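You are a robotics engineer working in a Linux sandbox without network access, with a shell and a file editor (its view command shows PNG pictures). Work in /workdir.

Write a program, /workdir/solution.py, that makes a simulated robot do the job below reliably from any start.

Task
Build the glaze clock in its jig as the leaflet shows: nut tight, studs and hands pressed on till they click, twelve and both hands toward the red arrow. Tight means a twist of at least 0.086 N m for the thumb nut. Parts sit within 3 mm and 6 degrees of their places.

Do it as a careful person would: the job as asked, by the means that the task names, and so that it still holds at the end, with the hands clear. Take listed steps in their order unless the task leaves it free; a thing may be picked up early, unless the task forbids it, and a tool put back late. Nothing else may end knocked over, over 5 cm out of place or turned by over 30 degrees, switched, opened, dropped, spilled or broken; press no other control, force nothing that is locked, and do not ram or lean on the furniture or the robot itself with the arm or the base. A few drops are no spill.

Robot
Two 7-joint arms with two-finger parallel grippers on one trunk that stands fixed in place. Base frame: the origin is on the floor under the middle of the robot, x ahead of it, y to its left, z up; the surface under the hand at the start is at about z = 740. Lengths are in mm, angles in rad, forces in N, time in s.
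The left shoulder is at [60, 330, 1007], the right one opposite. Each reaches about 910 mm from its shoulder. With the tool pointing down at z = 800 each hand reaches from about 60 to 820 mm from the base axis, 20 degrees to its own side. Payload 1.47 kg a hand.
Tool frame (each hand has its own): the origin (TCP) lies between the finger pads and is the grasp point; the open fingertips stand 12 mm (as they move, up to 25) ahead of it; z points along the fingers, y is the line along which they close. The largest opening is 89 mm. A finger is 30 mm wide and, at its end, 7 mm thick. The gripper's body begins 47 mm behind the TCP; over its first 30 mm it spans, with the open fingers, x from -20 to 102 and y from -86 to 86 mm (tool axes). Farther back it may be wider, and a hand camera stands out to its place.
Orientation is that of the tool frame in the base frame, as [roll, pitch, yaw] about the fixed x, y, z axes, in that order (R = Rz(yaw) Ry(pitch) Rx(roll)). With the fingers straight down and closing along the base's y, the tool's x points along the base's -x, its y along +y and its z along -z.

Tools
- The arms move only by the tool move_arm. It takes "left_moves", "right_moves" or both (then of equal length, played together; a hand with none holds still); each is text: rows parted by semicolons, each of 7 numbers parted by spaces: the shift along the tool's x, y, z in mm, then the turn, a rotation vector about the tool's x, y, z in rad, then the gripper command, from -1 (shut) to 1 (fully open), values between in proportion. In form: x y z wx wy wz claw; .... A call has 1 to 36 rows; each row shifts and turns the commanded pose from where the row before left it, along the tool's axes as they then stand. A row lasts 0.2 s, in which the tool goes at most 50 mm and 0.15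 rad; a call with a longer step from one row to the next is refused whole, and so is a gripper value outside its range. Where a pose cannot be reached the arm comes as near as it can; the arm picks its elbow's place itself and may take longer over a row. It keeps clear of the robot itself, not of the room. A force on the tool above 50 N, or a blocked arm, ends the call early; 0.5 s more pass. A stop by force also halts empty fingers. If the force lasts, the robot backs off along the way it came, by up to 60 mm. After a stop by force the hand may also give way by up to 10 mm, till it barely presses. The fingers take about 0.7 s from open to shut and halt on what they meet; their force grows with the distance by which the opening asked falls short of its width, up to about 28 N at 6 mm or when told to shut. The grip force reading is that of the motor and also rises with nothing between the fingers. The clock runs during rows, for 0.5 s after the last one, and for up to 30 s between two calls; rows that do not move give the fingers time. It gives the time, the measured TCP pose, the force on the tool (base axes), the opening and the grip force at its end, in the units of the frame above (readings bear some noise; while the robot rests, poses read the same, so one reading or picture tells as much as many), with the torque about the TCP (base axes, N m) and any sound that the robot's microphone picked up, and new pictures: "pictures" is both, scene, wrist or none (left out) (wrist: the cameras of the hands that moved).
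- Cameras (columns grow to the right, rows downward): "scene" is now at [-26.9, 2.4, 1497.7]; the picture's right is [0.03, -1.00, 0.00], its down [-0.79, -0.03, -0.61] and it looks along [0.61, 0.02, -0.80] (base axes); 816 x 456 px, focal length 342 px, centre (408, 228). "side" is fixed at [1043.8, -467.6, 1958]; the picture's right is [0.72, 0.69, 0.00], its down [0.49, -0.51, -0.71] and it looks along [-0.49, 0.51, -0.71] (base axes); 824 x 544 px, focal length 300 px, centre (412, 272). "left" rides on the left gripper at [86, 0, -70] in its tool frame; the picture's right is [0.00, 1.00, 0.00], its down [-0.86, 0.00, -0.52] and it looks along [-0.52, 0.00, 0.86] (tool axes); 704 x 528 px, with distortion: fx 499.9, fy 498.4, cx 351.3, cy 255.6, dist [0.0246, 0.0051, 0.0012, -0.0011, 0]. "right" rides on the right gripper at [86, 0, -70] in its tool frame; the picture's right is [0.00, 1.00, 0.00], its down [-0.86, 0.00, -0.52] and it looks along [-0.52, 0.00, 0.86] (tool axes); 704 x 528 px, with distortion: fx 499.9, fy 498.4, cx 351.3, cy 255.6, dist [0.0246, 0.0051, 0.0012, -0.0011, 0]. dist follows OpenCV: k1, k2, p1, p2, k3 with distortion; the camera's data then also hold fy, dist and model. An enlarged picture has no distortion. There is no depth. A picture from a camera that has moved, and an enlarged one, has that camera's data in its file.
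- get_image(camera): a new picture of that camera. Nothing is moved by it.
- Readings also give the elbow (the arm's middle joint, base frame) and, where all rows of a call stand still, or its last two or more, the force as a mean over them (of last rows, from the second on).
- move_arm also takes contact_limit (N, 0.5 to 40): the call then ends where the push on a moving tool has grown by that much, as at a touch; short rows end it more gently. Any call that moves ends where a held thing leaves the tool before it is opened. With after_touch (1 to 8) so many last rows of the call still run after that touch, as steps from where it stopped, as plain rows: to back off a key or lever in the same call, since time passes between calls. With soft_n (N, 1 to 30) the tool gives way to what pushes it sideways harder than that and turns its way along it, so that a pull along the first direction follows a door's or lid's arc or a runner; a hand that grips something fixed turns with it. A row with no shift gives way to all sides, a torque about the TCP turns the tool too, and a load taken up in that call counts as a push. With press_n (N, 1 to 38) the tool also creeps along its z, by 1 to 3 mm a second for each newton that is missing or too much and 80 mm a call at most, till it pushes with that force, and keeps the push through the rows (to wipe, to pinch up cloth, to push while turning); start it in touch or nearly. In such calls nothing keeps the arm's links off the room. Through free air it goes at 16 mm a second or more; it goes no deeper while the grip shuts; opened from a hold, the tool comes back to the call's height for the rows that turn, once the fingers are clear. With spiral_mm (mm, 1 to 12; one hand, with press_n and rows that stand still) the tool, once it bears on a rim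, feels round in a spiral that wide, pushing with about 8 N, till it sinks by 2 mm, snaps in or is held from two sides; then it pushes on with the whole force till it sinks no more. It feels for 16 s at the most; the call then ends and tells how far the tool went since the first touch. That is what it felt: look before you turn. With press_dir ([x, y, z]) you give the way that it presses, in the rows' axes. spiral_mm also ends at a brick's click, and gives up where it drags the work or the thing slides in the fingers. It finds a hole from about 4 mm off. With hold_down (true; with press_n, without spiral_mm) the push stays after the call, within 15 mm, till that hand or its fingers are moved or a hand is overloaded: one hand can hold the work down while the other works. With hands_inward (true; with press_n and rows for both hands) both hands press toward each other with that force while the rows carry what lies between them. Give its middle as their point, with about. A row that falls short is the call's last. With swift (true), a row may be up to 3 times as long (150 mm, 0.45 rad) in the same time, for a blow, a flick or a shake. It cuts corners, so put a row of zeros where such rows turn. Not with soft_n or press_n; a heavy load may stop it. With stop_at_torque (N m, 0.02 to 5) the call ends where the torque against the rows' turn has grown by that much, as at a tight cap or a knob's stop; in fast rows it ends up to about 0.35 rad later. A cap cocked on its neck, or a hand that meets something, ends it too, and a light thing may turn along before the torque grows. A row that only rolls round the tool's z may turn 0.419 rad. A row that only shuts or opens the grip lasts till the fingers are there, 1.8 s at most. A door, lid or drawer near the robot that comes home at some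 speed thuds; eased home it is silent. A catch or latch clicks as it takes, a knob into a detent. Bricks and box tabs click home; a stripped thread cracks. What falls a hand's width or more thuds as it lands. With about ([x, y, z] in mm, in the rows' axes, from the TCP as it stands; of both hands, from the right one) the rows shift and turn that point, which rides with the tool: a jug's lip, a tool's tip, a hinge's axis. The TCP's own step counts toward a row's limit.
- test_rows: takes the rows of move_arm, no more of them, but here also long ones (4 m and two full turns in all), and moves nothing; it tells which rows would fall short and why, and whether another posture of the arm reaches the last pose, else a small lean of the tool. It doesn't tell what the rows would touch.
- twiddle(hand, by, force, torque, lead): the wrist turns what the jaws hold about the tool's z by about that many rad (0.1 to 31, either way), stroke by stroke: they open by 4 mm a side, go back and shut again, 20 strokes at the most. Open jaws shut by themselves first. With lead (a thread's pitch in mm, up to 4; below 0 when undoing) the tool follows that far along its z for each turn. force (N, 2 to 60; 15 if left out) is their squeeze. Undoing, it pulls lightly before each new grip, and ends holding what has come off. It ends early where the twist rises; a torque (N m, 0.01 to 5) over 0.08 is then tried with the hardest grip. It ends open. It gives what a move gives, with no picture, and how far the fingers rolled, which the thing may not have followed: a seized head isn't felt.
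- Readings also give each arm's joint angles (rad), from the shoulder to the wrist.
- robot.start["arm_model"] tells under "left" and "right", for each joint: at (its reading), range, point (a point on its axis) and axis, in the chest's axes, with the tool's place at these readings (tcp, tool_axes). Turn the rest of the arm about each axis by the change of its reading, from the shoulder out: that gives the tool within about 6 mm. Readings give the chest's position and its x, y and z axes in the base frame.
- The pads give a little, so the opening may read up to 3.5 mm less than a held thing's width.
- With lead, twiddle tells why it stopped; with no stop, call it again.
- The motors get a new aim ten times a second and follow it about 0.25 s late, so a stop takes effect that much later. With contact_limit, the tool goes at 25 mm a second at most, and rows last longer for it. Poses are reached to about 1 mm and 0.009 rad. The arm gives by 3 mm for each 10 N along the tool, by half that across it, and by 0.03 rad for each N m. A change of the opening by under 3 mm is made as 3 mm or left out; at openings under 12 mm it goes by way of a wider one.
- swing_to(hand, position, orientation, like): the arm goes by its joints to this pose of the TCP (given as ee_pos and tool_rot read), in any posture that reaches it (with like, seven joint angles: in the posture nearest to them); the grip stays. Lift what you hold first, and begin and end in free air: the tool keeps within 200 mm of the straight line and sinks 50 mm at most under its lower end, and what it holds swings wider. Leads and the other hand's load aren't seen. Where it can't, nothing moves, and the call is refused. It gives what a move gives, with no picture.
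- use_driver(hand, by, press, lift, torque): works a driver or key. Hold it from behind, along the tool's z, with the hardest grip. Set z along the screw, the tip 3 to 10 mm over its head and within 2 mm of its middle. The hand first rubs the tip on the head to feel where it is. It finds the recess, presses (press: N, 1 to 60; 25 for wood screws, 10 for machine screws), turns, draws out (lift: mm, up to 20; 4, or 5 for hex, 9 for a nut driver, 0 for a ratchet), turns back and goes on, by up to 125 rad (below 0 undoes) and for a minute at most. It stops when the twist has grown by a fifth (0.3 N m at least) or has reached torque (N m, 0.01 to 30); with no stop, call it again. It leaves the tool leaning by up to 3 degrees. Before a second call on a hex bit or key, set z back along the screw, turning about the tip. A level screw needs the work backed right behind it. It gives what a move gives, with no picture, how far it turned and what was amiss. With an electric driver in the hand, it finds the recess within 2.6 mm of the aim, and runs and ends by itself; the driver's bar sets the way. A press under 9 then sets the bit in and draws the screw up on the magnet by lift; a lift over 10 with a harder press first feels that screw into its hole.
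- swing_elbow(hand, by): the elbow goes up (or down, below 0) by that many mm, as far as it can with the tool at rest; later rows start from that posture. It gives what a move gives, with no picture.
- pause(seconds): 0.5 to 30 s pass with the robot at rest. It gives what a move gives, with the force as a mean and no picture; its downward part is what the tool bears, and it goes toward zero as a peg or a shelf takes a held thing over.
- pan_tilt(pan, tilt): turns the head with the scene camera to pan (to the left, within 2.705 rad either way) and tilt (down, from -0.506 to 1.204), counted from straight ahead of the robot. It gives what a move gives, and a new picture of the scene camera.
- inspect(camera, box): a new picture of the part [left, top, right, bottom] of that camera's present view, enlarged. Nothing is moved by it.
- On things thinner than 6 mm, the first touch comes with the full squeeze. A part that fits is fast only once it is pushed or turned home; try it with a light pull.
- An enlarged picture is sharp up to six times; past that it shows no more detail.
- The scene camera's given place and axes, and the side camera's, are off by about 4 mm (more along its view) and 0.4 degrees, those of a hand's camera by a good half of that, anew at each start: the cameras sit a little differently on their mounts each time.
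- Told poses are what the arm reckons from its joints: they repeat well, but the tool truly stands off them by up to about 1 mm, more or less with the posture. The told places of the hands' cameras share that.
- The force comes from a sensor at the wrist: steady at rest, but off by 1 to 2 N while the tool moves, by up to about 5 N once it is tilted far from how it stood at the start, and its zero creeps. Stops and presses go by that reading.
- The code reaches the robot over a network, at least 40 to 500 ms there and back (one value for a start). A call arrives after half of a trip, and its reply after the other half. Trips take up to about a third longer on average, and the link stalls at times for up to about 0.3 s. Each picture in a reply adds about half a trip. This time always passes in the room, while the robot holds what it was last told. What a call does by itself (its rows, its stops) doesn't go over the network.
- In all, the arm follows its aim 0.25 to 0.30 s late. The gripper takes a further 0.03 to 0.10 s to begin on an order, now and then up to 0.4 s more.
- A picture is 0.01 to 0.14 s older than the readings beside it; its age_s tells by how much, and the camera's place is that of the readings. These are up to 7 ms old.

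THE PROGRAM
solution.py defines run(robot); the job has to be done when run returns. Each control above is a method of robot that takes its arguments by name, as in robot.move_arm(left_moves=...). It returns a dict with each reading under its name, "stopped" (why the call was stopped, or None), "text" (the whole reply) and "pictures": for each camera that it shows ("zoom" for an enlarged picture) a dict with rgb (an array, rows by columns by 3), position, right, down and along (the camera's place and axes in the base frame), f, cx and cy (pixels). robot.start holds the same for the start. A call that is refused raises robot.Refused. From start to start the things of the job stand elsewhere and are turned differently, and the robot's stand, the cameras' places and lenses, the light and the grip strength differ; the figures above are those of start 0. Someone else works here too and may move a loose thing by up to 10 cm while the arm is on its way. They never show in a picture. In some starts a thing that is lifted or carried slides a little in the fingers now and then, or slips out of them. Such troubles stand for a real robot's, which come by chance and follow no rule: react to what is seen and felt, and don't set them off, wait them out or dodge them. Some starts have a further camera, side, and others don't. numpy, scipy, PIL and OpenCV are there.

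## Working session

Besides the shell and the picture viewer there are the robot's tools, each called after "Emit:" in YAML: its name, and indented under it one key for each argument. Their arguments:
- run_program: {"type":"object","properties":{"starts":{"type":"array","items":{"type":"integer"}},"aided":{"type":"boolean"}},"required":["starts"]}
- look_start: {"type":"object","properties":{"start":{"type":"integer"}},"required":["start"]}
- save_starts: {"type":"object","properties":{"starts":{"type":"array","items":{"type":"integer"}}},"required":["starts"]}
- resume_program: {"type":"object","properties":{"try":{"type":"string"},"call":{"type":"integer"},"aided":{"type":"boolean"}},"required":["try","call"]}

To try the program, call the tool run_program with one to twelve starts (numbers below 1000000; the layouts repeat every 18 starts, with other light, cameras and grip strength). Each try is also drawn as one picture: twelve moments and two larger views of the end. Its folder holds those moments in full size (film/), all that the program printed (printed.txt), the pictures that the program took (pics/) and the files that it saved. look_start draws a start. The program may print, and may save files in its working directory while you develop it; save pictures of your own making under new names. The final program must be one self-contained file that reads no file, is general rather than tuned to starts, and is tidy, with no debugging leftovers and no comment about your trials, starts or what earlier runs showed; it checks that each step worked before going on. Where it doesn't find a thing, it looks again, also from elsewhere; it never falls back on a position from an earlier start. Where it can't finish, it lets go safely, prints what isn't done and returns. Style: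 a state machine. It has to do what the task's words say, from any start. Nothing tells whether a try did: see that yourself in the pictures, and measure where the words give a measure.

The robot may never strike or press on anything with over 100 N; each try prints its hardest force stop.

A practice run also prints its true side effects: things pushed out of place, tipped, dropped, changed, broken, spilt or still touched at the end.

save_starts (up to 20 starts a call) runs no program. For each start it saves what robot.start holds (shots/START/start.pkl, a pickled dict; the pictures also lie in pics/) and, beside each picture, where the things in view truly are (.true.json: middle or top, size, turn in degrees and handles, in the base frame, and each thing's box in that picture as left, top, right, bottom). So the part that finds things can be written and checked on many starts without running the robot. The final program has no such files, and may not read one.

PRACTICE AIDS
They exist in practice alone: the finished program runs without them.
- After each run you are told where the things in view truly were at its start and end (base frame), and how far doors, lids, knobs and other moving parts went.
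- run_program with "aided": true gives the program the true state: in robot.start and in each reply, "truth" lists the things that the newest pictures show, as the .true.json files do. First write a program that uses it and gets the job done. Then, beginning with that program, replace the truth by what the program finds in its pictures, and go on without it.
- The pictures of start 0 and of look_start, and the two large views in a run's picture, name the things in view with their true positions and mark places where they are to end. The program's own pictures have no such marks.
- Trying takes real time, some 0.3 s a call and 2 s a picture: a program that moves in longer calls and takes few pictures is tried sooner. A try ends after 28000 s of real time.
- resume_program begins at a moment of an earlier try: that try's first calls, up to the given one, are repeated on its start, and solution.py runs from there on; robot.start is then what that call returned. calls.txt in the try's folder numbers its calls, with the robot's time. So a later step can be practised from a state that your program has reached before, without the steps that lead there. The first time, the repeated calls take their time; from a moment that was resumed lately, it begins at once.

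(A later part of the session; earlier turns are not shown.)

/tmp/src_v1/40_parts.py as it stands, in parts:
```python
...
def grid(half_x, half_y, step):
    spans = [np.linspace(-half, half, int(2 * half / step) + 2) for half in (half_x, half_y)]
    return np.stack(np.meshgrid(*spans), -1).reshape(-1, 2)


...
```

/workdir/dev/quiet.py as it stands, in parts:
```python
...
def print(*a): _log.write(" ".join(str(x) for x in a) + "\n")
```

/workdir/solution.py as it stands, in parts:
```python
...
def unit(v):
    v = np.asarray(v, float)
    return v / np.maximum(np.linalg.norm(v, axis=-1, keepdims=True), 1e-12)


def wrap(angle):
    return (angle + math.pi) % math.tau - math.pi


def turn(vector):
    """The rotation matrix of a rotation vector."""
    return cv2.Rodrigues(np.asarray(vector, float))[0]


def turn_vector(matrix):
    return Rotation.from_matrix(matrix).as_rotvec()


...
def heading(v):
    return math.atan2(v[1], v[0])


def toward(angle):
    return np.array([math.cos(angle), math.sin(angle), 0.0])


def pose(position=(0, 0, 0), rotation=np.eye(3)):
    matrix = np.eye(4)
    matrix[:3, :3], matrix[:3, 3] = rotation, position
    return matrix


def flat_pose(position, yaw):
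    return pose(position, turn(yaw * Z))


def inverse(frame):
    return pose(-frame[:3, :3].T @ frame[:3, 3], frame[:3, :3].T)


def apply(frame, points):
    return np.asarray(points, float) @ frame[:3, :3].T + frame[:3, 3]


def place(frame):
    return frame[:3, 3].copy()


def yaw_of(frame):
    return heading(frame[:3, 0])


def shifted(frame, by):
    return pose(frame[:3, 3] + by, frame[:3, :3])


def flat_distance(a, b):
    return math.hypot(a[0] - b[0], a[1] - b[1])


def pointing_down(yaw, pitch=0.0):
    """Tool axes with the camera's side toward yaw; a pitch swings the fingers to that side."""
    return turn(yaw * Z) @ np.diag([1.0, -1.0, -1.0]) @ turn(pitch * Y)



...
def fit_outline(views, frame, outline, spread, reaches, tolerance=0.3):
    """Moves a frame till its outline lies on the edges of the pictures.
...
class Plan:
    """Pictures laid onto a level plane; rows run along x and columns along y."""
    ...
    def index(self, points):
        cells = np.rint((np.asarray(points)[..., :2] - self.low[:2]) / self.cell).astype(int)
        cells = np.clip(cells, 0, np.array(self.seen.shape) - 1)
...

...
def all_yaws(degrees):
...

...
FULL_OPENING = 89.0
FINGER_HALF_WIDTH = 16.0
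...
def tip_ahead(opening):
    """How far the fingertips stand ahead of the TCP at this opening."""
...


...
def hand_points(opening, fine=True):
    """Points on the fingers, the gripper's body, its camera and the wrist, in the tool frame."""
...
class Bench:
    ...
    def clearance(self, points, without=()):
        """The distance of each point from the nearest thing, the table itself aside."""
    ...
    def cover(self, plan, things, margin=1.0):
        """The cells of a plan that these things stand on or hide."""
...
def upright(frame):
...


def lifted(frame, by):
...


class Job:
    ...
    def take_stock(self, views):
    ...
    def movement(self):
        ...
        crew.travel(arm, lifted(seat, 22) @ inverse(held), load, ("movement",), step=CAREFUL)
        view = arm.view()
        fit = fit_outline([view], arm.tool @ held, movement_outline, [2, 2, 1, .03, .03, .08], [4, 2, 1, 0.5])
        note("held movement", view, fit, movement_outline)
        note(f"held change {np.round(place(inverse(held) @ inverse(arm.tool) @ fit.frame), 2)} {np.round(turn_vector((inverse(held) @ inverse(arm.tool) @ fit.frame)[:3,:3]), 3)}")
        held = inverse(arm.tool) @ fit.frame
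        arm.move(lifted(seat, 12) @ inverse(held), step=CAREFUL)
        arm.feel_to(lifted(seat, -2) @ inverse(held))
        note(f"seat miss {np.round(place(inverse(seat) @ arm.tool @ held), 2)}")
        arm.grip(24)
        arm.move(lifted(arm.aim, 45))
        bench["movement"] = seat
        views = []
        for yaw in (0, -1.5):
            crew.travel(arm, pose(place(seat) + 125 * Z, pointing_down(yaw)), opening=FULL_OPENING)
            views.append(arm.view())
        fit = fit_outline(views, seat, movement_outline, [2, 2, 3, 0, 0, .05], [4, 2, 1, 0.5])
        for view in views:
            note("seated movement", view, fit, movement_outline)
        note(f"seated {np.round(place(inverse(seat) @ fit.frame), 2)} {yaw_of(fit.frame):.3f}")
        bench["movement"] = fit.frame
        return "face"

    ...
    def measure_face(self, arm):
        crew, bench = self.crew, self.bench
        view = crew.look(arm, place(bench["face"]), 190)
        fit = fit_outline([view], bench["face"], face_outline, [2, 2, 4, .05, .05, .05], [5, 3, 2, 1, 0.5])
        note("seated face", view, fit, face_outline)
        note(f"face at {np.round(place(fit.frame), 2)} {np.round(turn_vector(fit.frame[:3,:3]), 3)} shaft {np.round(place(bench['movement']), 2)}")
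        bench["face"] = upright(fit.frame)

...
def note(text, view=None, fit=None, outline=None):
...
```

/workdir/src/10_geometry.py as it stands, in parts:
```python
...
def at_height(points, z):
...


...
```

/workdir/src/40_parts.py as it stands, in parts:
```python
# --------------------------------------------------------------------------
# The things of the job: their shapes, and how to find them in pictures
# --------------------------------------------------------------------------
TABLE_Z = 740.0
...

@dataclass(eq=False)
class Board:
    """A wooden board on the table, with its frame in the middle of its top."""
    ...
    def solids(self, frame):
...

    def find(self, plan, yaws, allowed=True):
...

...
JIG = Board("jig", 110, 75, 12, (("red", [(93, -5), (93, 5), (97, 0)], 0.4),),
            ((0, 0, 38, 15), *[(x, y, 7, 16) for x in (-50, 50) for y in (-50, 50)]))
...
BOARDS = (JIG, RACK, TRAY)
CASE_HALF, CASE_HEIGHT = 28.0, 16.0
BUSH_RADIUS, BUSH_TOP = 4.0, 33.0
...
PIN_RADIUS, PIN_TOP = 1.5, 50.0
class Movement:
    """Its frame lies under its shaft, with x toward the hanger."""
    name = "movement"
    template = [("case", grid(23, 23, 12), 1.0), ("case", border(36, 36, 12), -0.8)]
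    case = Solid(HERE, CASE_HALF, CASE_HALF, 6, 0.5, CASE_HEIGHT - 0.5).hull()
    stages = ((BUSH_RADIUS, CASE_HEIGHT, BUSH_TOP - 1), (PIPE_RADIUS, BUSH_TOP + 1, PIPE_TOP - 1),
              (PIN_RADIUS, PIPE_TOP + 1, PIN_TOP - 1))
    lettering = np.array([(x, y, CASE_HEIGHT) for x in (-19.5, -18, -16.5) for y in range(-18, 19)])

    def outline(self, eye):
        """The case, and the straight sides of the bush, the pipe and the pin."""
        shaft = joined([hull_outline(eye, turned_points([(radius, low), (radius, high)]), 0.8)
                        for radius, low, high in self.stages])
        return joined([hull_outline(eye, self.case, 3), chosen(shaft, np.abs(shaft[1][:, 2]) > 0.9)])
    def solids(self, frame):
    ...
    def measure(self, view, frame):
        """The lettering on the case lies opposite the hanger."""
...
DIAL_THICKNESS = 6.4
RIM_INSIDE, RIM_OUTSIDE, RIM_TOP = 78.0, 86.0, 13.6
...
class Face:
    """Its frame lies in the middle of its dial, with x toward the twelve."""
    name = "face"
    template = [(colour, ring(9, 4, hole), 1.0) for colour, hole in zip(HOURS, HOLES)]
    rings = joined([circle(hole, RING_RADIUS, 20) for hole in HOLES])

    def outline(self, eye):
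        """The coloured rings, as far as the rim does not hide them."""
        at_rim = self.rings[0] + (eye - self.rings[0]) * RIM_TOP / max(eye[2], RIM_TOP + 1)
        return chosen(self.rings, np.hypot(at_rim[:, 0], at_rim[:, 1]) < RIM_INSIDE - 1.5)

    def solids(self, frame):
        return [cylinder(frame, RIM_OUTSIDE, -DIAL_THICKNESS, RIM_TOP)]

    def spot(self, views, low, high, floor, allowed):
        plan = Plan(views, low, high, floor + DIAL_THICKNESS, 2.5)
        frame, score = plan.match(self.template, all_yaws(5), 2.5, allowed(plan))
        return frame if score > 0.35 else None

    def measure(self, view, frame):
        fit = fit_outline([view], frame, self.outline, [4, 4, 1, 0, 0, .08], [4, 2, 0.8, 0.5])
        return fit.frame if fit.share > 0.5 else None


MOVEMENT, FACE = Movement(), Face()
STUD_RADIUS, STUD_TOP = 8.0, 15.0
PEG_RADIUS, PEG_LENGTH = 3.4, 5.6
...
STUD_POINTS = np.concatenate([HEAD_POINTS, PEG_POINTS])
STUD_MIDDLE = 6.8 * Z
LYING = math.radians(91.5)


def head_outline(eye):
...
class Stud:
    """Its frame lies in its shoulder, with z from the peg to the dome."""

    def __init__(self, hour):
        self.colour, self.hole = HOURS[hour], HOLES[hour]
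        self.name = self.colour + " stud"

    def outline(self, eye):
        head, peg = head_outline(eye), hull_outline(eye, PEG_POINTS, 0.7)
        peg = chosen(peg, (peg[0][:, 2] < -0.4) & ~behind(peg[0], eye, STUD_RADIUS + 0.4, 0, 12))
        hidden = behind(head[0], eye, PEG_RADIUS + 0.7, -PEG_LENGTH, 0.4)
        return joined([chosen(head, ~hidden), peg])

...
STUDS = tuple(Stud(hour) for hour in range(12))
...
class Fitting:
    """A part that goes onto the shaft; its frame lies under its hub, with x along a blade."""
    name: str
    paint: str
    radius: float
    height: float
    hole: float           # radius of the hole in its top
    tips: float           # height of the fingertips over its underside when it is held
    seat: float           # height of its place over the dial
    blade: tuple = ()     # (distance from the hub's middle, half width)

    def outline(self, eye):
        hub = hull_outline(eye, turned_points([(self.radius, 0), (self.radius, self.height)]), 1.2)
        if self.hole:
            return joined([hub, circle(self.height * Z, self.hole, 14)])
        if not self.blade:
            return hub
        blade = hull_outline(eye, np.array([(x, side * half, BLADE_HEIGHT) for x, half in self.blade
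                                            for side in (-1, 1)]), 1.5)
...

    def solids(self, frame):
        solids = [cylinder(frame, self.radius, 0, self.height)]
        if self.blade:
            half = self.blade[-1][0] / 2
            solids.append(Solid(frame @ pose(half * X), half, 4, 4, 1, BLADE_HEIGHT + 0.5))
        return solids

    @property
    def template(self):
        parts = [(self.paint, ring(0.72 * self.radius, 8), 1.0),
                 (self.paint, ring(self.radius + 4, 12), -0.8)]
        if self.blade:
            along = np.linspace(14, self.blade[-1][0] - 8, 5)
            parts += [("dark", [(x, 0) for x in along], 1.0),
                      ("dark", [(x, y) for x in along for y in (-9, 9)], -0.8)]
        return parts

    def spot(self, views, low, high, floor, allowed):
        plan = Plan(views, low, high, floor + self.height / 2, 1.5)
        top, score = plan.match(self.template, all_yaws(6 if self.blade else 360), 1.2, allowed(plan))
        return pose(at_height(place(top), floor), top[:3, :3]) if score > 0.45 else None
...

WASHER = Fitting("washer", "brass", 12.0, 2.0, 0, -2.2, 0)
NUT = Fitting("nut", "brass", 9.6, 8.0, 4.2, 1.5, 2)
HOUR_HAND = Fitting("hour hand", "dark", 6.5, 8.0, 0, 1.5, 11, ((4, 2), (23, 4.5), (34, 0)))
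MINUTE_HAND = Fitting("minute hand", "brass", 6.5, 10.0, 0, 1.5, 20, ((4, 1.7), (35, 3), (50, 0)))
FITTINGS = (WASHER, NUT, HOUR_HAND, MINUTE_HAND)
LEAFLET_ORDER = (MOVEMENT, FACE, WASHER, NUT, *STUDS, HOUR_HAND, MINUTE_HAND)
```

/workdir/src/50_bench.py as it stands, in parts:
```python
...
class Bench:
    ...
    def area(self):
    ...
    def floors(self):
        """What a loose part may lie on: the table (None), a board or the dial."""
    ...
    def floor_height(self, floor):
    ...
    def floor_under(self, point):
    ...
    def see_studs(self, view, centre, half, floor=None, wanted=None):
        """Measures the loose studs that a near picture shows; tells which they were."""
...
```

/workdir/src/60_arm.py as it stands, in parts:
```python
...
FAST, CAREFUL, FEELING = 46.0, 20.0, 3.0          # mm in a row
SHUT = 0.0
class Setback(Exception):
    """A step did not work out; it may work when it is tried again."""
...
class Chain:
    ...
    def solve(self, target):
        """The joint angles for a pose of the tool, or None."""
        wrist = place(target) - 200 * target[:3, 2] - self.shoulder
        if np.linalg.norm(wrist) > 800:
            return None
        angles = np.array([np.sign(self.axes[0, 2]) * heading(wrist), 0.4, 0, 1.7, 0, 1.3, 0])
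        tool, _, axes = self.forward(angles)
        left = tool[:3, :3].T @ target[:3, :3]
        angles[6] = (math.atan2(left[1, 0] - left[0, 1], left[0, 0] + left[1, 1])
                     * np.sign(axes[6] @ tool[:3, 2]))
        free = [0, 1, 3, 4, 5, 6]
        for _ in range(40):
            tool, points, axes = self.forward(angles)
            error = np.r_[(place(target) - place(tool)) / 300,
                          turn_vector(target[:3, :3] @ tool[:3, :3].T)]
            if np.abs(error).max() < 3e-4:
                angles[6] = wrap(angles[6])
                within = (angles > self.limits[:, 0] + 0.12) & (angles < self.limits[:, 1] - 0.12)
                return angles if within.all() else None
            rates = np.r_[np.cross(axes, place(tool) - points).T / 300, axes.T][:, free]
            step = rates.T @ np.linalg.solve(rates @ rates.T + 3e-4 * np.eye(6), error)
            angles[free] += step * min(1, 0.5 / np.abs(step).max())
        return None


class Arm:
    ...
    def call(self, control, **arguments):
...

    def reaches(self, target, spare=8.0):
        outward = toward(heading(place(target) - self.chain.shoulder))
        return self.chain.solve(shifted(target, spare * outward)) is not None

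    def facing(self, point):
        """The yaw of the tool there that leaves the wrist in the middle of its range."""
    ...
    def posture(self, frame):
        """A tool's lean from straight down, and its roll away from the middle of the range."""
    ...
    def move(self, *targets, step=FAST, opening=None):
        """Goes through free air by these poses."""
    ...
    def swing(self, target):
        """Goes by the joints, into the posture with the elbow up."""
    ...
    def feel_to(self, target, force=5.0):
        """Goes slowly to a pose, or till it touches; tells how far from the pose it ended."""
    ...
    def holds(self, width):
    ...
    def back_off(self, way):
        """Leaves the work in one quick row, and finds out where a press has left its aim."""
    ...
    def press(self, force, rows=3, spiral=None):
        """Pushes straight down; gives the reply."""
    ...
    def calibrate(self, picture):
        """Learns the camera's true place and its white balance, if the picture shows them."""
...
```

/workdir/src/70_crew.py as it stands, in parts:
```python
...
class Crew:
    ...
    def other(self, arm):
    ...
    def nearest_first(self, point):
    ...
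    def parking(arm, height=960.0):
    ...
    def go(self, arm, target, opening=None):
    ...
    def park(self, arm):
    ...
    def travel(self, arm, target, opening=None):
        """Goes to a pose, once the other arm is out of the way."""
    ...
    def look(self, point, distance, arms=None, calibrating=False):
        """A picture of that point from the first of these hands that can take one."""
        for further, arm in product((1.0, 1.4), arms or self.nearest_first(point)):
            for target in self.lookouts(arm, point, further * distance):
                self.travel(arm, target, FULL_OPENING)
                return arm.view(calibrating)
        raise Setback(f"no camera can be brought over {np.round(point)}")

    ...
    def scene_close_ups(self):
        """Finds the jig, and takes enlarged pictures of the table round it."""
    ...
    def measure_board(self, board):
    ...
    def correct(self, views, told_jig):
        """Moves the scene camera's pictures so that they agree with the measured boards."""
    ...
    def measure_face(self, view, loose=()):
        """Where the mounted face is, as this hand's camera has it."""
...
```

```bash
cd /workdir && python - <<'EOF'
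p='/workdir/src/40_parts.py'
s=open(p).read()
s=s.replace('''    seat: float           # height of its place over the dial
''','''    seat: float           # height of its place over the dial
    caught: float         # it stops lower than this over its place once the shaft is in its hole
''')
s=s.replace('''WASHER = Fitting("washer", "brass", 12.0, 2.0, 0, -2.2, 0)
NUT = Fitting("nut", "brass", 9.6, 8.0, 4.2, 1.5, 2)
HOUR_HAND = Fitting("hour hand", "dark", 6.5, 8.0, 0, 1.5, 11, ((4, 2), (23, 4.5), (34, 0)))
MINUTE_HAND = Fitting("minute hand", "brass", 6.5, 10.0, 0, 1.5, 20, ((4, 1.7), (35, 3), (50, 0)))''',
'''WASHER = Fitting("washer", "brass", 12, 2, 0, -2.2, 0, 5.5)
NUT = Fitting("nut", "brass", 9.6, 8, 4.2, 1.5, 2, 7.3)
HOUR_HAND = Fitting("hour hand", "dark", 6.5, 8, 0, 1.5, 11, 4.5, ((4, 2), (23, 4.5), (34, 0)))
MINUTE_HAND = Fitting("minute hand", "brass", 6.5, 10, 0, 1.5, 20, 4, ((4, 1.7), (35, 3), (50, 0)))''')
s=s.replace('''    name = "movement"
''','''    name = "movement"
    caught = 4.0
    play = (2, 2, 1.5, .03, .03, .08)         # how it may shift and turn in the fingers
''')
s=s.replace('''    name = "face"
''','''    name = "face"
    caught = 5.0
    play = (2, 2, 6, .08, .08, .03)
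''')
s=s.replace('''    """Its frame lies in its shoulder, with z from the peg to the dome."""
''','''    """Its frame lies in its shoulder, with z from the peg to the dome."""
    caught = 4.0
    play = (2, .3, 1, 0, .04, 0)
''')
s=s.replace('''    @property
    def template(self):''','''    @property
    def play(self):
        return 1.5, .3, .7, 0, .03, .05 if self.blade else 0

    @property
    def template(self):''')
open(p,'w').write(s)
EOF
cat > src/75_handling.py <<'EOF'
# --------------------------------------------------------------------------
# Ways of taking a part
# --------------------------------------------------------------------------

@dataclass(eq=False)
class Grip:
    """A pose of the tool in which its fingers shut on a part."""
    cost: float
    arm: Arm
    tool: np.ndarray
    width: float
    gap: float = 10.0             # how much wider than the part the fingers come down
    slide: float = 0.0            # they come down that far along the tool's x, and slide back
    goal: np.ndarray = None       # the tool's pose with the part in its place

    @property
    def opening(self):
        return self.width + self.gap

    def landing(self, tool):
        return tool @ pose(self.slide * X)


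def fingers_at(point, yaw, width, pitch=0.0, along=0.0):
    """The tool whose fingertips reach down to a point's height, and lie over it that far along x."""
    rotation = pointing_down(yaw, pitch)
    rise = FINGER_HALF_WIDTH * abs(math.sin(pitch)) + along * math.sin(pitch)
    return pose(point + rise * Z - rotation @ (along, 0, tip_ahead(width)), rotation)


def strain(arm, tool):
    """A cost for rolling the wrist far from the middle of its range."""
    return 0.3 * arm.posture(tool)[1] ** 2


def movement_grips(arms, frame, seat):
    """By the bush."""
    for arm, yaw in product(arms, all_yaws(30)):
        grip = fingers_at((CASE_HEIGHT + 3) * Z, yaw, 2 * BUSH_RADIUS)
        yield Grip(strain(arm, frame @ grip) + strain(arm, seat @ grip) + 3 * arms.index(arm), arm,
                   frame @ grip, 2 * BUSH_RADIUS, 16, goal=seat @ grip)


def face_grips(arms, frame, seat):
    """By the rim."""
    width = RIM_OUTSIDE - RIM_INSIDE
    for arm, at, side in product(arms, all_yaws(15), (1, -1)):
        grip = fingers_at((RIM_INSIDE + width / 2) * toward(at) + 1.5 * Z, at + side * math.pi / 2,
                          width)
        yield Grip(strain(arm, frame @ grip) + strain(arm, seat @ grip) + 3 * arms.index(arm), arm,
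                   frame @ grip, width, 16, goal=seat @ grip)


def fitting_grips(arms, fitting, frame, seat, lowest):
    """By the hub, with a blade between the fingers; the fingertips stay above lowest."""
    width = 2 * fitting.radius
    tips = max(fitting.tips, lowest - frame[2, 3])
    for arm, pitch in product(arms, (0, 0.1, 0.2, 0.3)):
        if fitting.blade:
            yaws = [(yaw_of(frame) + flip, yaw_of(seat) + flip) for flip in (0, math.pi)]
        else:
            yaws = [(arm.facing(place(frame)) + roll, arm.facing(place(seat)))
                    for roll in all_yaws(20)]
        for pair in yaws:
            tool, goal = [fingers_at(place(end) + tips * Z, yaw, width, pitch, -9 * (pitch > 0))
                          for end, yaw in zip((frame, seat), pair)]
            yield Grip(strain(arm, tool) + strain(arm, goal) + 12 * pitch + 0.5 * arms.index(arm),
                       arm, tool, width, goal=goal)


def peg_grip(arm, frame, floor):
    """A lying stud by its peg, with the shoulder against the fingers' edges."""
    tool = fingers_at(at_height(place(frame), floor + 2.5), heading(-frame[:3, 2]), 2 * PEG_RADIUS,
                      along=0.8 - FINGER_HALF_WIDTH)
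    return Grip(-6, arm, tool, 2 * PEG_RADIUS, gap=5, slide=3.6)


def head_grips(arms, frame, floor):
    """A stud in any pose, only to lay it down elsewhere; best across its axis."""
    stances = [(0, along) for along in (0, 5, -5, 9, -9)] + [
        (side * pitch, -side * along) for side in (1, -1)
        for pitch, along in ((0.17, 4), (0.17, 9), (0.35, 11), (0.52, 12.5), (0.75, 14.5))]
    middle, axis = apply(frame, STUD_MIDDLE), frame[:3, 2]
    for yaw in heading(axis) + all_yaws(15):
        across = toward(yaw + math.pi / 2)
        reach = (apply(frame, STUD_POINTS) - middle) @ across
        centre = middle + across * (reach.max() + reach.min()) / 2
        skew = math.asin(min(abs(across @ axis), 1))
        for arm, (pitch, along) in product(arms, stances):
            tool = fingers_at(at_height(centre, floor + 1.8), yaw, np.ptp(reach), pitch, along)
            cost = (1.5 * abs(math.sin(2 * skew)) + 0.6 * skew + 3 * abs(pitch) + abs(along) / 12
                    + 0.5 * strain(arm, tool) + 0.7 * arms.index(arm))
            for gap, tight in ((9, 0), (5, 1.5)):
                yield Grip(cost + tight, arm, tool, np.ptp(reach), gap)


# --------------------------------------------------------------------------
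# Taking parts, and setting them down
# --------------------------------------------------------------------------

class Handlers(Crew):
    """The crew, handling parts."""

    def room(self, tool, opening, without=(), heights=(0, 6, 14, 30, 50)):
        """How clear of things a hand stays as it comes straight down to a pose."""
        points = apply(tool, hand_points(opening)) + np.array(heights)[:, None, None] * Z
        return min(self.bench.clearance(points, without).min(),
                   points[..., 2].min() - TABLE_Z + 5)

    def choose(self, part, grips):
        """The best of these grips: clear of things, in reach, and not one that has just failed."""
        best, least = None, math.inf
        for grip in sorted(grips, key=lambda grip: grip.cost):
            if grip.cost >= least:
                break
            ends = [tool for tool in (grip.tool, grip.goal) if tool is not None]
            if not all(grip.arm.nears(tool) for tool in ends):
                continue
            room = min(self.room(tool, grip.opening, (part,))
                       for tool in (grip.tool, grip.landing(grip.tool)))
            if grip.goal is not None and part is FACE:
                room = min(room, self.room(grip.goal, grip.opening, (part,)))
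            failures = sum(np.abs(tool - grip.tool)[:3].max(0) @ (1, 1, 1, 0.05) < 0.8
                           for tool in self.failed_grips)
            cost = grip.cost + 0.45 * max(5 - room, 0) ** 2 + 4 * failures
            if room > 0 and cost < least and all(grip.arm.reaches(lifted(tool, up))
                                                 for tool in ends for up in (0, 60)):
                best, least = grip, cost
                note(f"      grip cost {grip.cost:.1f} -> {cost:.1f} room {room:.1f} {grip.arm.side} slide {grip.slide} width {grip.width:.1f} gap {grip.gap} lean {np.linalg.norm(grip.arm.posture(grip.tool)[0]):.2f} roll {grip.arm.posture(grip.tool)[1]:.2f}")
        if best is None:
            raise Setback(f"no hand can get at the {part.name}")
        return best

    def take(self, part, grip):
        """Shuts the fingers on a part, after a last look from just above it."""
        arm, known = grip.arm, self.bench[part]
        wide = grip.opening + 28
        height = 30 if self.room(grip.tool, wide, (part,), (30, 45)) > 3 else 58
        self.travel(arm, lifted(grip.tool, height), wide)
        view = arm.view()
        turning = 0 if part in (WASHER, NUT) else 0.06
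        fit = fit_outline([view], known, part.outline, [2, 2, 0, 0, 0, turning], [3, 2, 1, 0.5],
                          axes=np.eye(3))
        note("take " + part.name, view, fit, part.outline)
        note(f"      moved by {np.round(place(fit.frame) - place(known), 2)}")
        if fit.share < 0.35:
            raise Setback(f"the {part.name} is no longer where it was")
        self.bench[part] = fit.frame
        self.failed_grips.append(grip.tool)
        tool = fit.frame @ inverse(known) @ grip.tool
        arm.opening = grip.opening
        arm.play([arm.aim])
        arm.move(lifted(grip.landing(tool), 20), step=CAREFUL)
        if arm.feel_to(grip.landing(tool)) > 2.5:
            raise Setback(f"the fingers met something beside the {part.name}")
        if grip.slide:
            arm.feel_to(tool)
        arm.grip(SHUT)
        if not arm.holds(grip.width):
            raise Setback(f"the fingers missed the {part.name}")
        arm.load = Load(part, inverse(tool) @ self.bench.frames.pop(part), tool, grip.width)

    def check_load(self, arm):
        if not arm.holds(arm.load.width):
            raise Setback(f"the {arm.load.part.name} has left the fingers")

    def show_load(self, arm, seat, height):
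        """Holds the load over its seat and measures how it lies in the fingers; gives the view."""
        load = arm.load
        self.travel(arm, lifted(seat, height) @ inverse(load.held))
        self.check_load(arm)
        view, tool = arm.view(), arm.tool
        fit = fit_outline([view], tool @ load.held, load.part.outline, load.part.play,
                          [4, 2, 1, 0.5], axes=tool[:3, :3])
        note("held " + load.part.name, view, fit, load.part.outline)
        note(f"      held change {np.round(place(inverse(tool) @ fit.frame) - place(load.held), 2)} {np.round(turn_vector((inverse(tool) @ fit.frame @ inverse(load.held))[:3, :3]), 3)}")
        if fit.share > 0.4:
            load.held = inverse(tool) @ fit.frame
        return view

    def lower(self, arm, seat, height):
        """Feels the load down onto its seat from that height; if it catches, it is eased in."""
        held, part = arm.load.held, arm.load.part
        arm.move(lifted(seat, height) @ inverse(held), step=CAREFUL)
        for easing in (None, 0, 3):
            if easing is not None:
                arm.press(6, spiral=easing)
            else:
                arm.feel_to(lifted(seat, -1.5) @ inverse(held), 3)
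            self.check_load(arm)
            note(f"      seat miss {np.round(place(inverse(seat) @ arm.tool @ held), 2)}")
            if (arm.tool @ held)[2, 3] - seat[2, 3] < part.caught:
                return
        raise Setback(f"the {part.name} does not go into its place")

    def let_go(self, arm, gap=10.0):
        """Opens the fingers, notes where the load is left, and rises clear of it."""
        load = arm.load
        self.bench[load.part], arm.load = arm.tool @ load.held, None
        arm.grip(load.width + gap)
        arm.back_off(45 * Z)

    def lay_down(self, arm, tool):
        """Sets the load down with the tool in that pose."""
        self.travel(arm, lifted(tool, 22))
        self.check_load(arm)
        arm.feel_to(tool, 3)
        self.let_go(arm, 6.0 if arm.load.part in STUDS else 10.0)

    def free_spots(self, near, picker):
        """Open places on the table where the picker can take a stud, the best first."""
        jig = self.bench[JIG]
        spots = at_height(grid(150, 420, 14) + jig[:2, 3] - (15, 0), TABLE_Z + 5)
        room = np.minimum(self.bench.clearance(spots),
                          np.linalg.norm(spots[:, :2] - jig[:2, 3], axis=1) - RIM_OUTSIDE - 8)
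        reach = np.linalg.norm((spots - picker.chain.shoulder)[:, :2], axis=1)
        cost = (np.linalg.norm(spots - near, axis=1) / 100 + np.maximum(56 - room, 0) / 4
                + np.maximum(np.abs(reach - 500) - 160, 0) / 5)
        return spots[np.argsort(cost)[:60]]

    def shift_stud(self, arm, picker):
        """Lays the held stud on its side in an open place, turned to suit the picker."""
        load = arm.load
        stud = load.source @ load.held
        body = np.concatenate([apply(load.held, STUD_POINTS), hand_points(load.width)])
        tipped = load.source[:3, :3]
        if abs(stud[2, 2]) > 0.8:
            tipped = tipped @ turn(-0.95 * np.sign(load.held[0, 3] + 1e-3) * Y)
        lowest = ((body - place(load.held)) @ tipped[2]).min()
        peg = heading(-tipped @ load.held[:3, 2])
        for spot in self.free_spots(place(stud), picker):
            ways = []
            for yaw in wrap(all_yaws(20)):
                rotation = turn(yaw * Z) @ tipped
                tool = pose(at_height(spot, TABLE_Z + 0.6 - lowest) - rotation @ place(load.held),
                            rotation)
                roll = abs(wrap(peg + yaw - picker.facing(spot)))
                ways.append((0.3 * abs(yaw) + strain(arm, tool) + 3 * max(roll - 1.9, 0), tool))
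            for cost, tool in sorted(ways, key=lambda way: way[0])[:6]:
                if (self.room(tool, load.width + 6) > 5
                        and arm.reaches(tool) and arm.reaches(lifted(tool, 60))):
                    return self.lay_down(arm, tool)
        raise Setback(f"there is no room to lay the {load.part.name} down")


EOF
python - <<'EOF'
p='/workdir/src/60_arm.py'
s=open(p).read()
s=s.replace('''    def reaches(self, target, spare=8.0):''','''    def nears(self, target):
        """A quick first test of reach."""
        return np.linalg.norm(place(target) - 200 * target[:3, 2] - self.chain.shoulder) < 800

    def reaches(self, target, spare=8.0):''')
s=s.replace('''        wrist = place(target) - 200 * target[:3, 2] - self.shoulder
        if np.linalg.norm(wrist) > 800:
            return None
''','''        wrist = place(target) - 200 * target[:3, 2] - self.shoulder
''')
s=s.replace('''        return self.chain.solve(shifted(target, spare * outward)) is not None''','''        return self.nears(target) and self.chain.solve(shifted(target, spare * outward)) is not None''')
open(p,'w').write(s)
EOF
cat > src/80_job.py <<'EOF'
# --------------------------------------------------------------------------
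# The job, as a state machine
# --------------------------------------------------------------------------

NUT_PITCH = 1.0
NUT_TORQUE = 0.13                 # N m; safely over what counts as tight
SETBACKS_FOR_A_PART = 7


class State(Enum):
    PREPARE = auto()
    SURVEY = auto()
    NEXT_PART = auto()
    LOCATE = auto()
    SEARCH = auto()
    FIT_MOVEMENT = auto()
    FIT_FACE = auto()
    PUT_ON_FITTING = auto()
    TIGHTEN_NUT = auto()
    TAKE_STUD = auto()
    HAND_OVER = auto()
    PUT_IN_STUD = auto()
    PRESS_HOME = auto()
    PUSH_HOME = auto()
    CHECK_PART = auto()
    RECOVER = auto()
    FINISH = auto()
    DONE = auto()


class Job:
    """Each state has a method of its name, which does one step and gives the state to follow."""

    def __init__(self, robot):
        self.robot = robot
        self.crew = Handlers(robot)
        self.bench = self.crew.bench
        self.placer, self.picker = self.crew.arms
        self.part = None              # the part that is being worked on
        self.seat = None              # its place, once that has been chosen
        self.arm = None               # the arm that has set it there
        self.clicks = 0               # the clicks heard before that
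        self.setbacks = Counter()
        self.trouble = None

    def run(self):
        state = State.PREPARE
        while state is not State.DONE:
            note(f"== {state.name} {self.part.name if self.part else ''}")
            try:
                state = getattr(self, state.name.lower())()
            except Setback as setback:
                note(f"!! {setback}")
                self.trouble = setback
                self.setbacks[self.part] += 1
                if self.setbacks[self.part] > SETBACKS_FOR_A_PART + 3:
                    state = State.DONE
                else:
                    state = State.RECOVER
        self.report()

    def report(self):
        left = [part.name for part in LEAFLET_ORDER if part not in self.bench.fitted]
        print(f"Not fitted: {', '.join(left)}; {self.trouble}." if left else "The clock is built.")

    # Getting to know the bench

    def prepare(self):
        for arm in self.crew.arms:
            arm.calibrate(self.robot.start["pictures"][arm.side])
        return State.SURVEY

    def survey(self):
        crew, bench = self.crew, self.bench
        for arm in crew.arms:
            arm.swing(crew.parking(arm, 1140.0))
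        views = crew.scene_close_ups()
        plan = Plan(views, *bench.area(), TABLE_Z + 10, 4)
        bench.frames.clear()
        for board in BOARDS:
            frame = board.find(plan, all_yaws(10), ~bench.cover(plan, margin=25))
            if frame is None:
                raise Setback(f"the {board.name} is not in view")
            bench[board] = frame
        bench.take_stock(views)
        told_jig = bench[JIG]
        near = [crew.measure_board(board) for board in reversed(BOARDS)]
        crew.correct(views, told_jig)
        bench.frames = {board: bench[board] for board in BOARDS}
        bench.take_stock(views)
        for view, board in zip(near, reversed(BOARDS)):
            bench.see_studs(view, place(bench[board]), 170)
        self.placer, self.picker = crew.nearest_first(place(bench[JIG]) + 20 * Y)
        return State.NEXT_PART

    def next_part(self):
        """Follows the leaflet; studs that the face would cover are laid aside before it goes on."""
        bench = self.bench
        part = next((part for part in LEAFLET_ORDER if part not in bench.fitted), None)
        if part is FACE:
            part = next((stud for stud in STUDS if self.in_the_way(stud)), FACE)
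        if part is None:
            return State.FINISH
        if part is not self.part:
            self.part, self.crew.failed_grips = part, []
        self.seat = self.arm = None
        return State.LOCATE

    def in_the_way(self, stud):
        bench = self.bench
        return (stud in bench.frames and self.setbacks[stud] < 3 and
                flat_distance(apply(bench[stud], STUD_MIDDLE), place(bench[JIG])) < RIM_OUTSIDE + 28)

    def handling(self):
        if self.part in STUDS:
            return State.TAKE_STUD
        return {MOVEMENT: State.FIT_MOVEMENT, FACE: State.FIT_FACE}.get(self.part,
                                                                        State.PUT_ON_FITTING)

    def locate(self):
        """Looks closely at the place where the part was last seen."""
        crew, bench, part = self.crew, self.bench, self.part
        if part not in bench.frames:
            return State.SEARCH
        known = bench[part]
        distance = {MOVEMENT: 220, FACE: 270}.get(part, 175)
        by_picker = part in STUDS and flat_distance(place(known), self.picker.chain.shoulder) < 740
        view = crew.look(place(known), distance, [self.picker, self.placer] if by_picker else None)
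        frame = part.measure(view, known) if part in FITTINGS else None
        if frame is not None:
            bench[part] = frame
        elif not bench.see(view, part, place(known), 150 if part is FACE else 115,
                           None if part is FACE else bench.floor_under(place(known))):
            note("not seen " + part.name, view)
            return State.SEARCH
        note("located " + part.name, view, bench[part], part.outline)
        if part not in STUDS and STUDS[-1] not in bench.fitted:
            bench.see_studs(view, place(bench[part]), 150)
        return self.handling()

    def search(self):
        """Looks over the whole table with the hands' cameras, from the last known place outward."""
        crew, bench, part = self.crew, self.bench, self.part
        jig = place(bench[JIG])
        last = place(bench.frames.pop(part)) if part in bench.frames else jig
        shift = 35 * toward(2.4 * self.setbacks[part])
        points = [at_height(jig + shift + (x, y, 0), TABLE_Z) for x in (-130, 50)
                  for y in range(-420, 421, 210)]
        for point in [at_height(last, TABLE_Z),
                      *sorted(points, key=lambda point: flat_distance(point, last))]:
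            try:
                view = crew.look(point, 310)
            except OutOfReach:
                continue
            note("search " + part.name, view)
            for floor in bench.floors():
                if bench.see(view, part, point, 230, floor):
                    return State.LOCATE
        raise Setback(f"the {part.name} is nowhere to be seen")

    # The movement and the face

    def fit_movement(self):
        crew, bench = self.crew, self.bench
        seat = bench[JIG]
        grip = crew.choose(MOVEMENT, movement_grips([self.placer, self.picker], bench[MOVEMENT], seat))
        arm = grip.arm
        crew.take(MOVEMENT, grip)
        crew.show_load(arm, seat, 24)
        crew.lower(arm, seat, 18)
        crew.let_go(arm, 16)
        views = []
        for roll in (0.5, -1.0):
            crew.travel(arm, pose(place(seat) + 125 * Z,
                                  pointing_down(arm.facing(place(seat)) + arm.sign * roll)),
                        FULL_OPENING)
            views.append(arm.view())
        fit = fit_outline(views, seat, MOVEMENT.outline, [2, 2, 3, 0, 0, .05], [4, 2, 1, 0.5])
        note("seated movement", views[0], fit, MOVEMENT.outline)
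        if fit.share < 0.55 or not lies_near(fit.frame, seat, 2.5, 0.06):
            raise Setback("the movement does not sit in the jig")
        bench[MOVEMENT] = pose(at_height(place(fit.frame), seat[2, 3]), fit.frame[:3, :3])
        bench.fitted.append(MOVEMENT)
        for view in views:
            bench.see_studs(view, place(seat), 150)
        return State.NEXT_PART

    def fit_face(self):
        crew, bench = self.crew, self.bench
        seat = flat_pose(place(bench[MOVEMENT]) + (CASE_HEIGHT + DIAL_THICKNESS) * Z,
                         yaw_of(bench[JIG]))
        grip = crew.choose(FACE, face_grips([self.placer, self.picker], bench[FACE], seat))
        arm, over_pin = grip.arm, PIN_TOP - CASE_HEIGHT
        crew.take(FACE, grip)
        crew.show_load(arm, seat, over_pin + 10)
        crew.lower(arm, seat, over_pin + 3)
        crew.let_go(arm, 14)
        view = crew.look(place(seat), 200, [arm])
        fit = fit_outline([view], seat, FACE.outline, [2, 2, 4, .05, .05, .05], [5, 3, 2, 1, 0.5])
        note("seated face", view, fit, FACE.outline)
        if fit.share < 0.55 or not lies_near(fit.frame, seat, 3.5, 0.06):
            raise Setback("the face does not sit on the movement")
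        bench[FACE] = upright(fit.frame)
        bench.fitted.append(FACE)
        return State.NEXT_PART

    # The washer, the nut and the hands

    def bring_to_seat(self, arm, height):
        """Sets the load on its seat on the face, where it may first touch from that height."""
        crew, load = self.crew, arm.load
        view = crew.show_load(arm, self.seat, height + 12)
        face = crew.measure_face(view, load.part.solids(arm.tool @ load.held))
        self.seat = face @ inverse(self.bench[FACE]) @ self.seat
        self.bench[FACE] = face
        self.arm, self.clicks = arm, arm.clicks
        crew.lower(arm, self.seat, height + 3)

    def put_on_fitting(self):
        crew, bench, part = self.crew, self.bench, self.part
        seat = flat_pose(place(bench[FACE]) + part.seat * Z, yaw_of(bench[JIG]))
        floor = bench.floor_height(bench.floor_under(place(bench[part]) + Z))
        grip = crew.choose(part, fitting_grips(crew.nearest_first(place(bench[part])), part,
                                               bench[part], seat, floor + 0.3))
        crew.take(part, grip)
        self.seat = grip.goal @ grip.arm.load.held
        self.bring_to_seat(grip.arm, bench[MOVEMENT][2, 3] + PIN_TOP - seat[2, 3])
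        if part.blade:
            return State.PRESS_HOME
        if part is NUT:
            grip.arm.press(4)
        crew.let_go(grip.arm)
        return State.TIGHTEN_NUT if part is NUT else State.CHECK_PART

    def tighten_nut(self):
        crew, bench = self.crew, self.bench
        top = place(self.seat) + NUT.caught * Z
        arm = next(arm for arm in (self.arm, crew.other(self.arm))
                   if arm.reaches(fingers_at(top, arm.facing(top), 20), 30))
        tool = fingers_at(place(bench[NUT]) + NUT.tips * Z, arm.facing(top), 2 * NUT.radius)
        crew.travel(arm, lifted(tool, 35), 2 * NUT.radius + 10)
        arm.feel_to(tool)
        for _ in range(5):
            reply = arm.call("twiddle", hand=arm.side, by=25, force=15, torque=NUT_TORQUE,
                             lead=NUT_PITCH)
            arm.aim, arm.opening = arm.tool, arm.width
            if "rose to the torque" in reply["text"]:
                arm.back_off(45 * Z)
                self.arm = arm
                return State.CHECK_PART
        raise Setback("the nut does not come tight")

    # The studs

    def take_stud(self):
        """Takes the stud by its peg if that can be done, and else lays it where it can."""
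        crew, bench, stud = self.crew, self.bench, self.part
        frame = bench[stud]
        floor = bench.floor_height(bench.floor_under(place(frame)))
        grips = list(head_grips([self.picker, self.placer], frame, floor))
        if abs(frame[2, 2]) < 0.15 and NUT in bench.fitted:
            grips.append(peg_grip(self.picker, frame, floor))
        grip = crew.choose(stud, grips)
        crew.take(stud, grip)
        if grip.slide:
            grip.arm.load.held = pose((-FINGER_HALF_WIDTH, 0, grip.arm.load.held[2, 3]),
                                      turn(-math.pi / 2 * Y))
            return State.HAND_OVER
        crew.shift_stud(grip.arm, self.picker)
        return State.NEXT_PART

    def stud_stance(self):
        """The stud's seat, and how the placer has to hold it to keep clear of the rim."""
        bench, arm = self.bench, self.placer
        hole = apply(bench[FACE], self.part.hole)
        outward = heading(hole - place(bench[FACE]))
        ways = []
        for yaw, along in ((outward, 5), (outward + math.pi, -5)):
            seat = flat_pose(hole, yaw)
            held = pose((along, 0, tip_ahead(2 * STUD_RADIUS) + 3.0), PEG_DOWN)
            tool = seat @ inverse(held)
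            if arm.reaches(tool) and arm.reaches(lifted(tool, 50)):
                cramped = max(12 - self.crew.room(tool, 22, (FACE, *STUDS)), 0)
                ways.append((strain(arm, tool) + cramped, seat, held))
        if not ways:
            raise Setback(f"the hole for the {self.part.name} is out of reach")
        return min(ways, key=lambda way: way[0])[1:]

    def hand_over(self):
        """The picker offers the head, and the placer takes it from behind, crosswise."""
        crew, picker, placer, stud = self.crew, self.picker, self.placer, self.part
        self.seat, held = self.stud_stance()
        side = placer.sign
        to_peg, picker_z = unit([0, -side, -1]), unit([0, side, -1])
        spot = place(self.bench[JIG]) + (-30, -side * 135, 70)
        offer = pose((0, 0, 0), np.c_[to_peg, np.cross(picker_z, to_peg), picker_z])
        crew.travel(picker, shifted(offer, spot - apply(offer, place(picker.load.held))))
        crew.check_load(picker)
        frame = pose(place(picker.tool @ picker.load.held),
                     np.c_[X, np.cross(-to_peg, X), -to_peg])
        tool = frame @ inverse(held)
        crew.go(placer, shifted(tool, -80 * to_peg), 44)
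        placer.move(shifted(tool, -30 * to_peg), step=CAREFUL)
        view = placer.view()
        fit = fit_outline([view], frame, head_outline, [2, 2, 1, .05, .05, 0], [4, 2, 1, 0.5])
        note("offered " + stud.name, view, fit, head_outline)
        note(f"      offer change {np.round(place(inverse(frame) @ fit.frame), 2)} {np.round(turn_vector((inverse(frame) @ fit.frame)[:3, :3]), 3)}")
        crew.check_load(picker)
        if fit.share > 0.35:
            tool = fit.frame @ inverse(held)
        placer.move(tool @ pose(-15 * Z), step=CAREFUL, opening=28)
        if placer.feel_to(tool) > 3:
            raise Setback(f"the fingers met the {stud.name} too soon")
        placer.grip(SHUT)
        if not placer.holds(2 * STUD_RADIUS):
            raise Setback(f"the {stud.name} was missed in the air")
        picker.grip(16)
        picker.load = None
        placer.load = Load(stud, held, placer.tool, 2 * STUD_RADIUS)
        placer.move(placer.aim @ pose(-25 * Z), step=CAREFUL)
        picker.move(picker.aim @ pose(-50 * Z))
        return State.PUT_IN_STUD

    def put_in_stud(self):
        self.bring_to_seat(self.placer, PEG_LENGTH + 1)
        return State.PRESS_HOME

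    # Making a part fast, and checking it

    def press_home(self):
        """Presses the held part in, no harder than it takes to make it click."""
        arm = self.arm
        for force in (10, 16, 22):
            if arm.clicks == self.clicks:
                arm.press(force)
                note(f"      seat miss {np.round(place(inverse(self.seat) @ arm.tool @ arm.load.held), 2)}")
        self.crew.let_go(arm, 6.0 if self.part in STUDS else 10.0)
        return State.CHECK_PART if arm.clicks > self.clicks else State.PUSH_HOME

    def push_home(self):
        """Pushes on top of a part with the shut fingertips, where a grip slid on it."""
        arm, part = self.arm, self.part
        top = place(self.seat) + (STUD_TOP if part in STUDS else part.height) * Z
        tool = fingers_at(top, yaw_of(arm.aim), 0, along=place(inverse(arm.aim) @ self.seat)[0])
        arm.move(lifted(tool, 30), opening=SHUT)
        arm.move(lifted(tool, 10), step=CAREFUL)
        arm.feel_to(lifted(tool, -1), 3)
        note(f"      top at {arm.tool[2, 3] - tool[2, 3]:.1f}")
        for force in (20, 28, 36):
            if arm.clicks == self.clicks:
                arm.press(force)
        note(f"      top at {arm.tool[2, 3] - tool[2, 3]:.1f}")
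        arm.back_off(45 * Z)
        return State.CHECK_PART

    def check_part(self):
        """Looks whether the part sits on its seat."""
        crew, bench, part = self.crew, self.bench, self.part
        self.arm.move(lifted(self.arm.aim, 10), opening=50)
        view = self.arm.view()
        face = crew.measure_face(view, part.solids(self.seat))
        seat = face @ inverse(bench[FACE]) @ self.seat
        fit = fit_outline([view], seat, head_outline if part in STUDS else part.outline,
                          [.3, .3, 3, 0, 0, .1 if part in (HOUR_HAND, MINUTE_HAND) else 0],
                          [3, 2, 1, 0.5])
        note("check " + part.name, view, fit, head_outline if part in STUDS else part.outline)
        note(f"      sits {np.round(place(inverse(seat) @ fit.frame), 2)} {yaw_of(inverse(seat) @ fit.frame):.3f}")
        bench[part] = self.seat
        bench.fitted.append(part)
        return State.NEXT_PART

    # When a step has not worked

    def recover(self):
        """Brings the hands clear, and puts down what they still hold."""
        crew, bench = self.crew, self.bench
        for arm in (self.placer, self.picker):
            arm.aim = arm.tool
            if arm.load and not arm.holds(arm.load.width):
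                bench[arm.load.part] = pose(at_height(place(arm.aim @ arm.load.held), TABLE_Z))
                arm.load = None
            if not arm.load:
                arm.grip(min(arm.width + 6, FULL_OPENING))
            arm.back_off(-40 * arm.aim[:3, 2])
        for arm in (self.placer, self.picker):
            if arm.load and arm.load.source[2, 2] > -0.72 and arm.load.part in STUDS:
                crew.shift_stud(arm, self.picker)
            elif arm.load:
                crew.lay_down(arm, arm.load.source)
        if self.setbacks[self.part] > SETBACKS_FOR_A_PART:
            return State.FINISH
        return State.NEXT_PART if bench.leaflets else State.SURVEY

    def finish(self):
        for arm in self.crew.arms:
            self.crew.park(arm)
        return State.DONE


def lies_near(frame, seat, distance, angle):
    off = inverse(seat) @ frame
    return np.linalg.norm(place(off)) < distance and np.linalg.norm(turn_vector(off[:3, :3])) < angle


def run(robot):
    Job(robot).run()
EOF
python - <<'EOF'
p='/workdir/src/60_arm.py'
s=open(p).read()
s=s.replace('''@dataclass
class Load:''','''class OutOfReach(Setback):
    """No arm can take up a pose."""


@dataclass
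class Load:''')
open(p,'w').write(s)
p='/workdir/src/70_crew.py'
s=open(p).read()
s=s.replace('raise Setback(f"no camera can be brought over','raise OutOfReach(f"no camera can be brought over')
open(p,'w').write(s)
p='/workdir/src/40_parts.py'
s=open(p).read()
s=s.replace('''LYING = math.radians(91.5)
''','''LYING = math.radians(91.5)
PEG_DOWN = np.diag([1.0, -1.0, -1.0])         # a stud's axes in a tool that points to its peg
''')
open(p,'w').write(s)
EOF
./build.sh
cat > dev/names.py <<'EOF'
"""Reports global names that are used but never defined, and names defined but never used."""
import ast, builtins, sys, re
src = open(sys.argv[1]).read(); tree = ast.parse(src)
import symtable
defined = set(dir(builtins))
top = symtable.symtable(src, 'x', 'exec')
defined |= {s.get_name() for s in top.get_symbols() if s.is_assigned() or s.is_imported() or s.is_namespace()}
def walk(t):
    for s in t.get_symbols():
        if s.is_global() and s.is_referenced() and s.get_name() not in defined: print('undefined', s.get_name(), 'in', t.get_name())
        if t.get_type() == 'function' and s.is_local() and not s.is_referenced() and not s.is_parameter() and s.get_name() != '_' and not any(s.get_name() in [x.get_name() for x in c.get_symbols()] for c in t.get_children()): print('unused local', s.get_name(), 'in', t.get_name())
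    for c in t.get_children(): walk(c)
walk(top)
names = {s.get_name() for s in top.get_symbols() if s.is_assigned() or s.is_imported()} | {n.name for n in ast.walk(tree) if isinstance(n, ast.FunctionDef)}
for n in sorted(names):
    if len(re.findall(r'\b%s\b' % n, src)) < 2 and not n.startswith('__') and not re.search(r'\b%s\b' % n.upper(), src.replace('def ' + n, '')) : print('unused', n)
    elif n.isupper() and len(re.findall(r'\b%s\b' % n, src)) < 2: print('unused', n)
EOF
python dev/names.py solution.py; python -c "
import sys; sys.path.insert(0,'dev'); import lib"
```

```text
unused local x in hull
unused local y in hull
unused local tip in hand_points
unused local inner in hand_points
unused local across in hand_points
unused local near in spot_studs
unused local yaw in between
unused local readings in __init__
unused local height in route
unused local tips in fitting_grips
unused local cost in shift_stud
unused local shift in search
unused local views in note
unused _time
```

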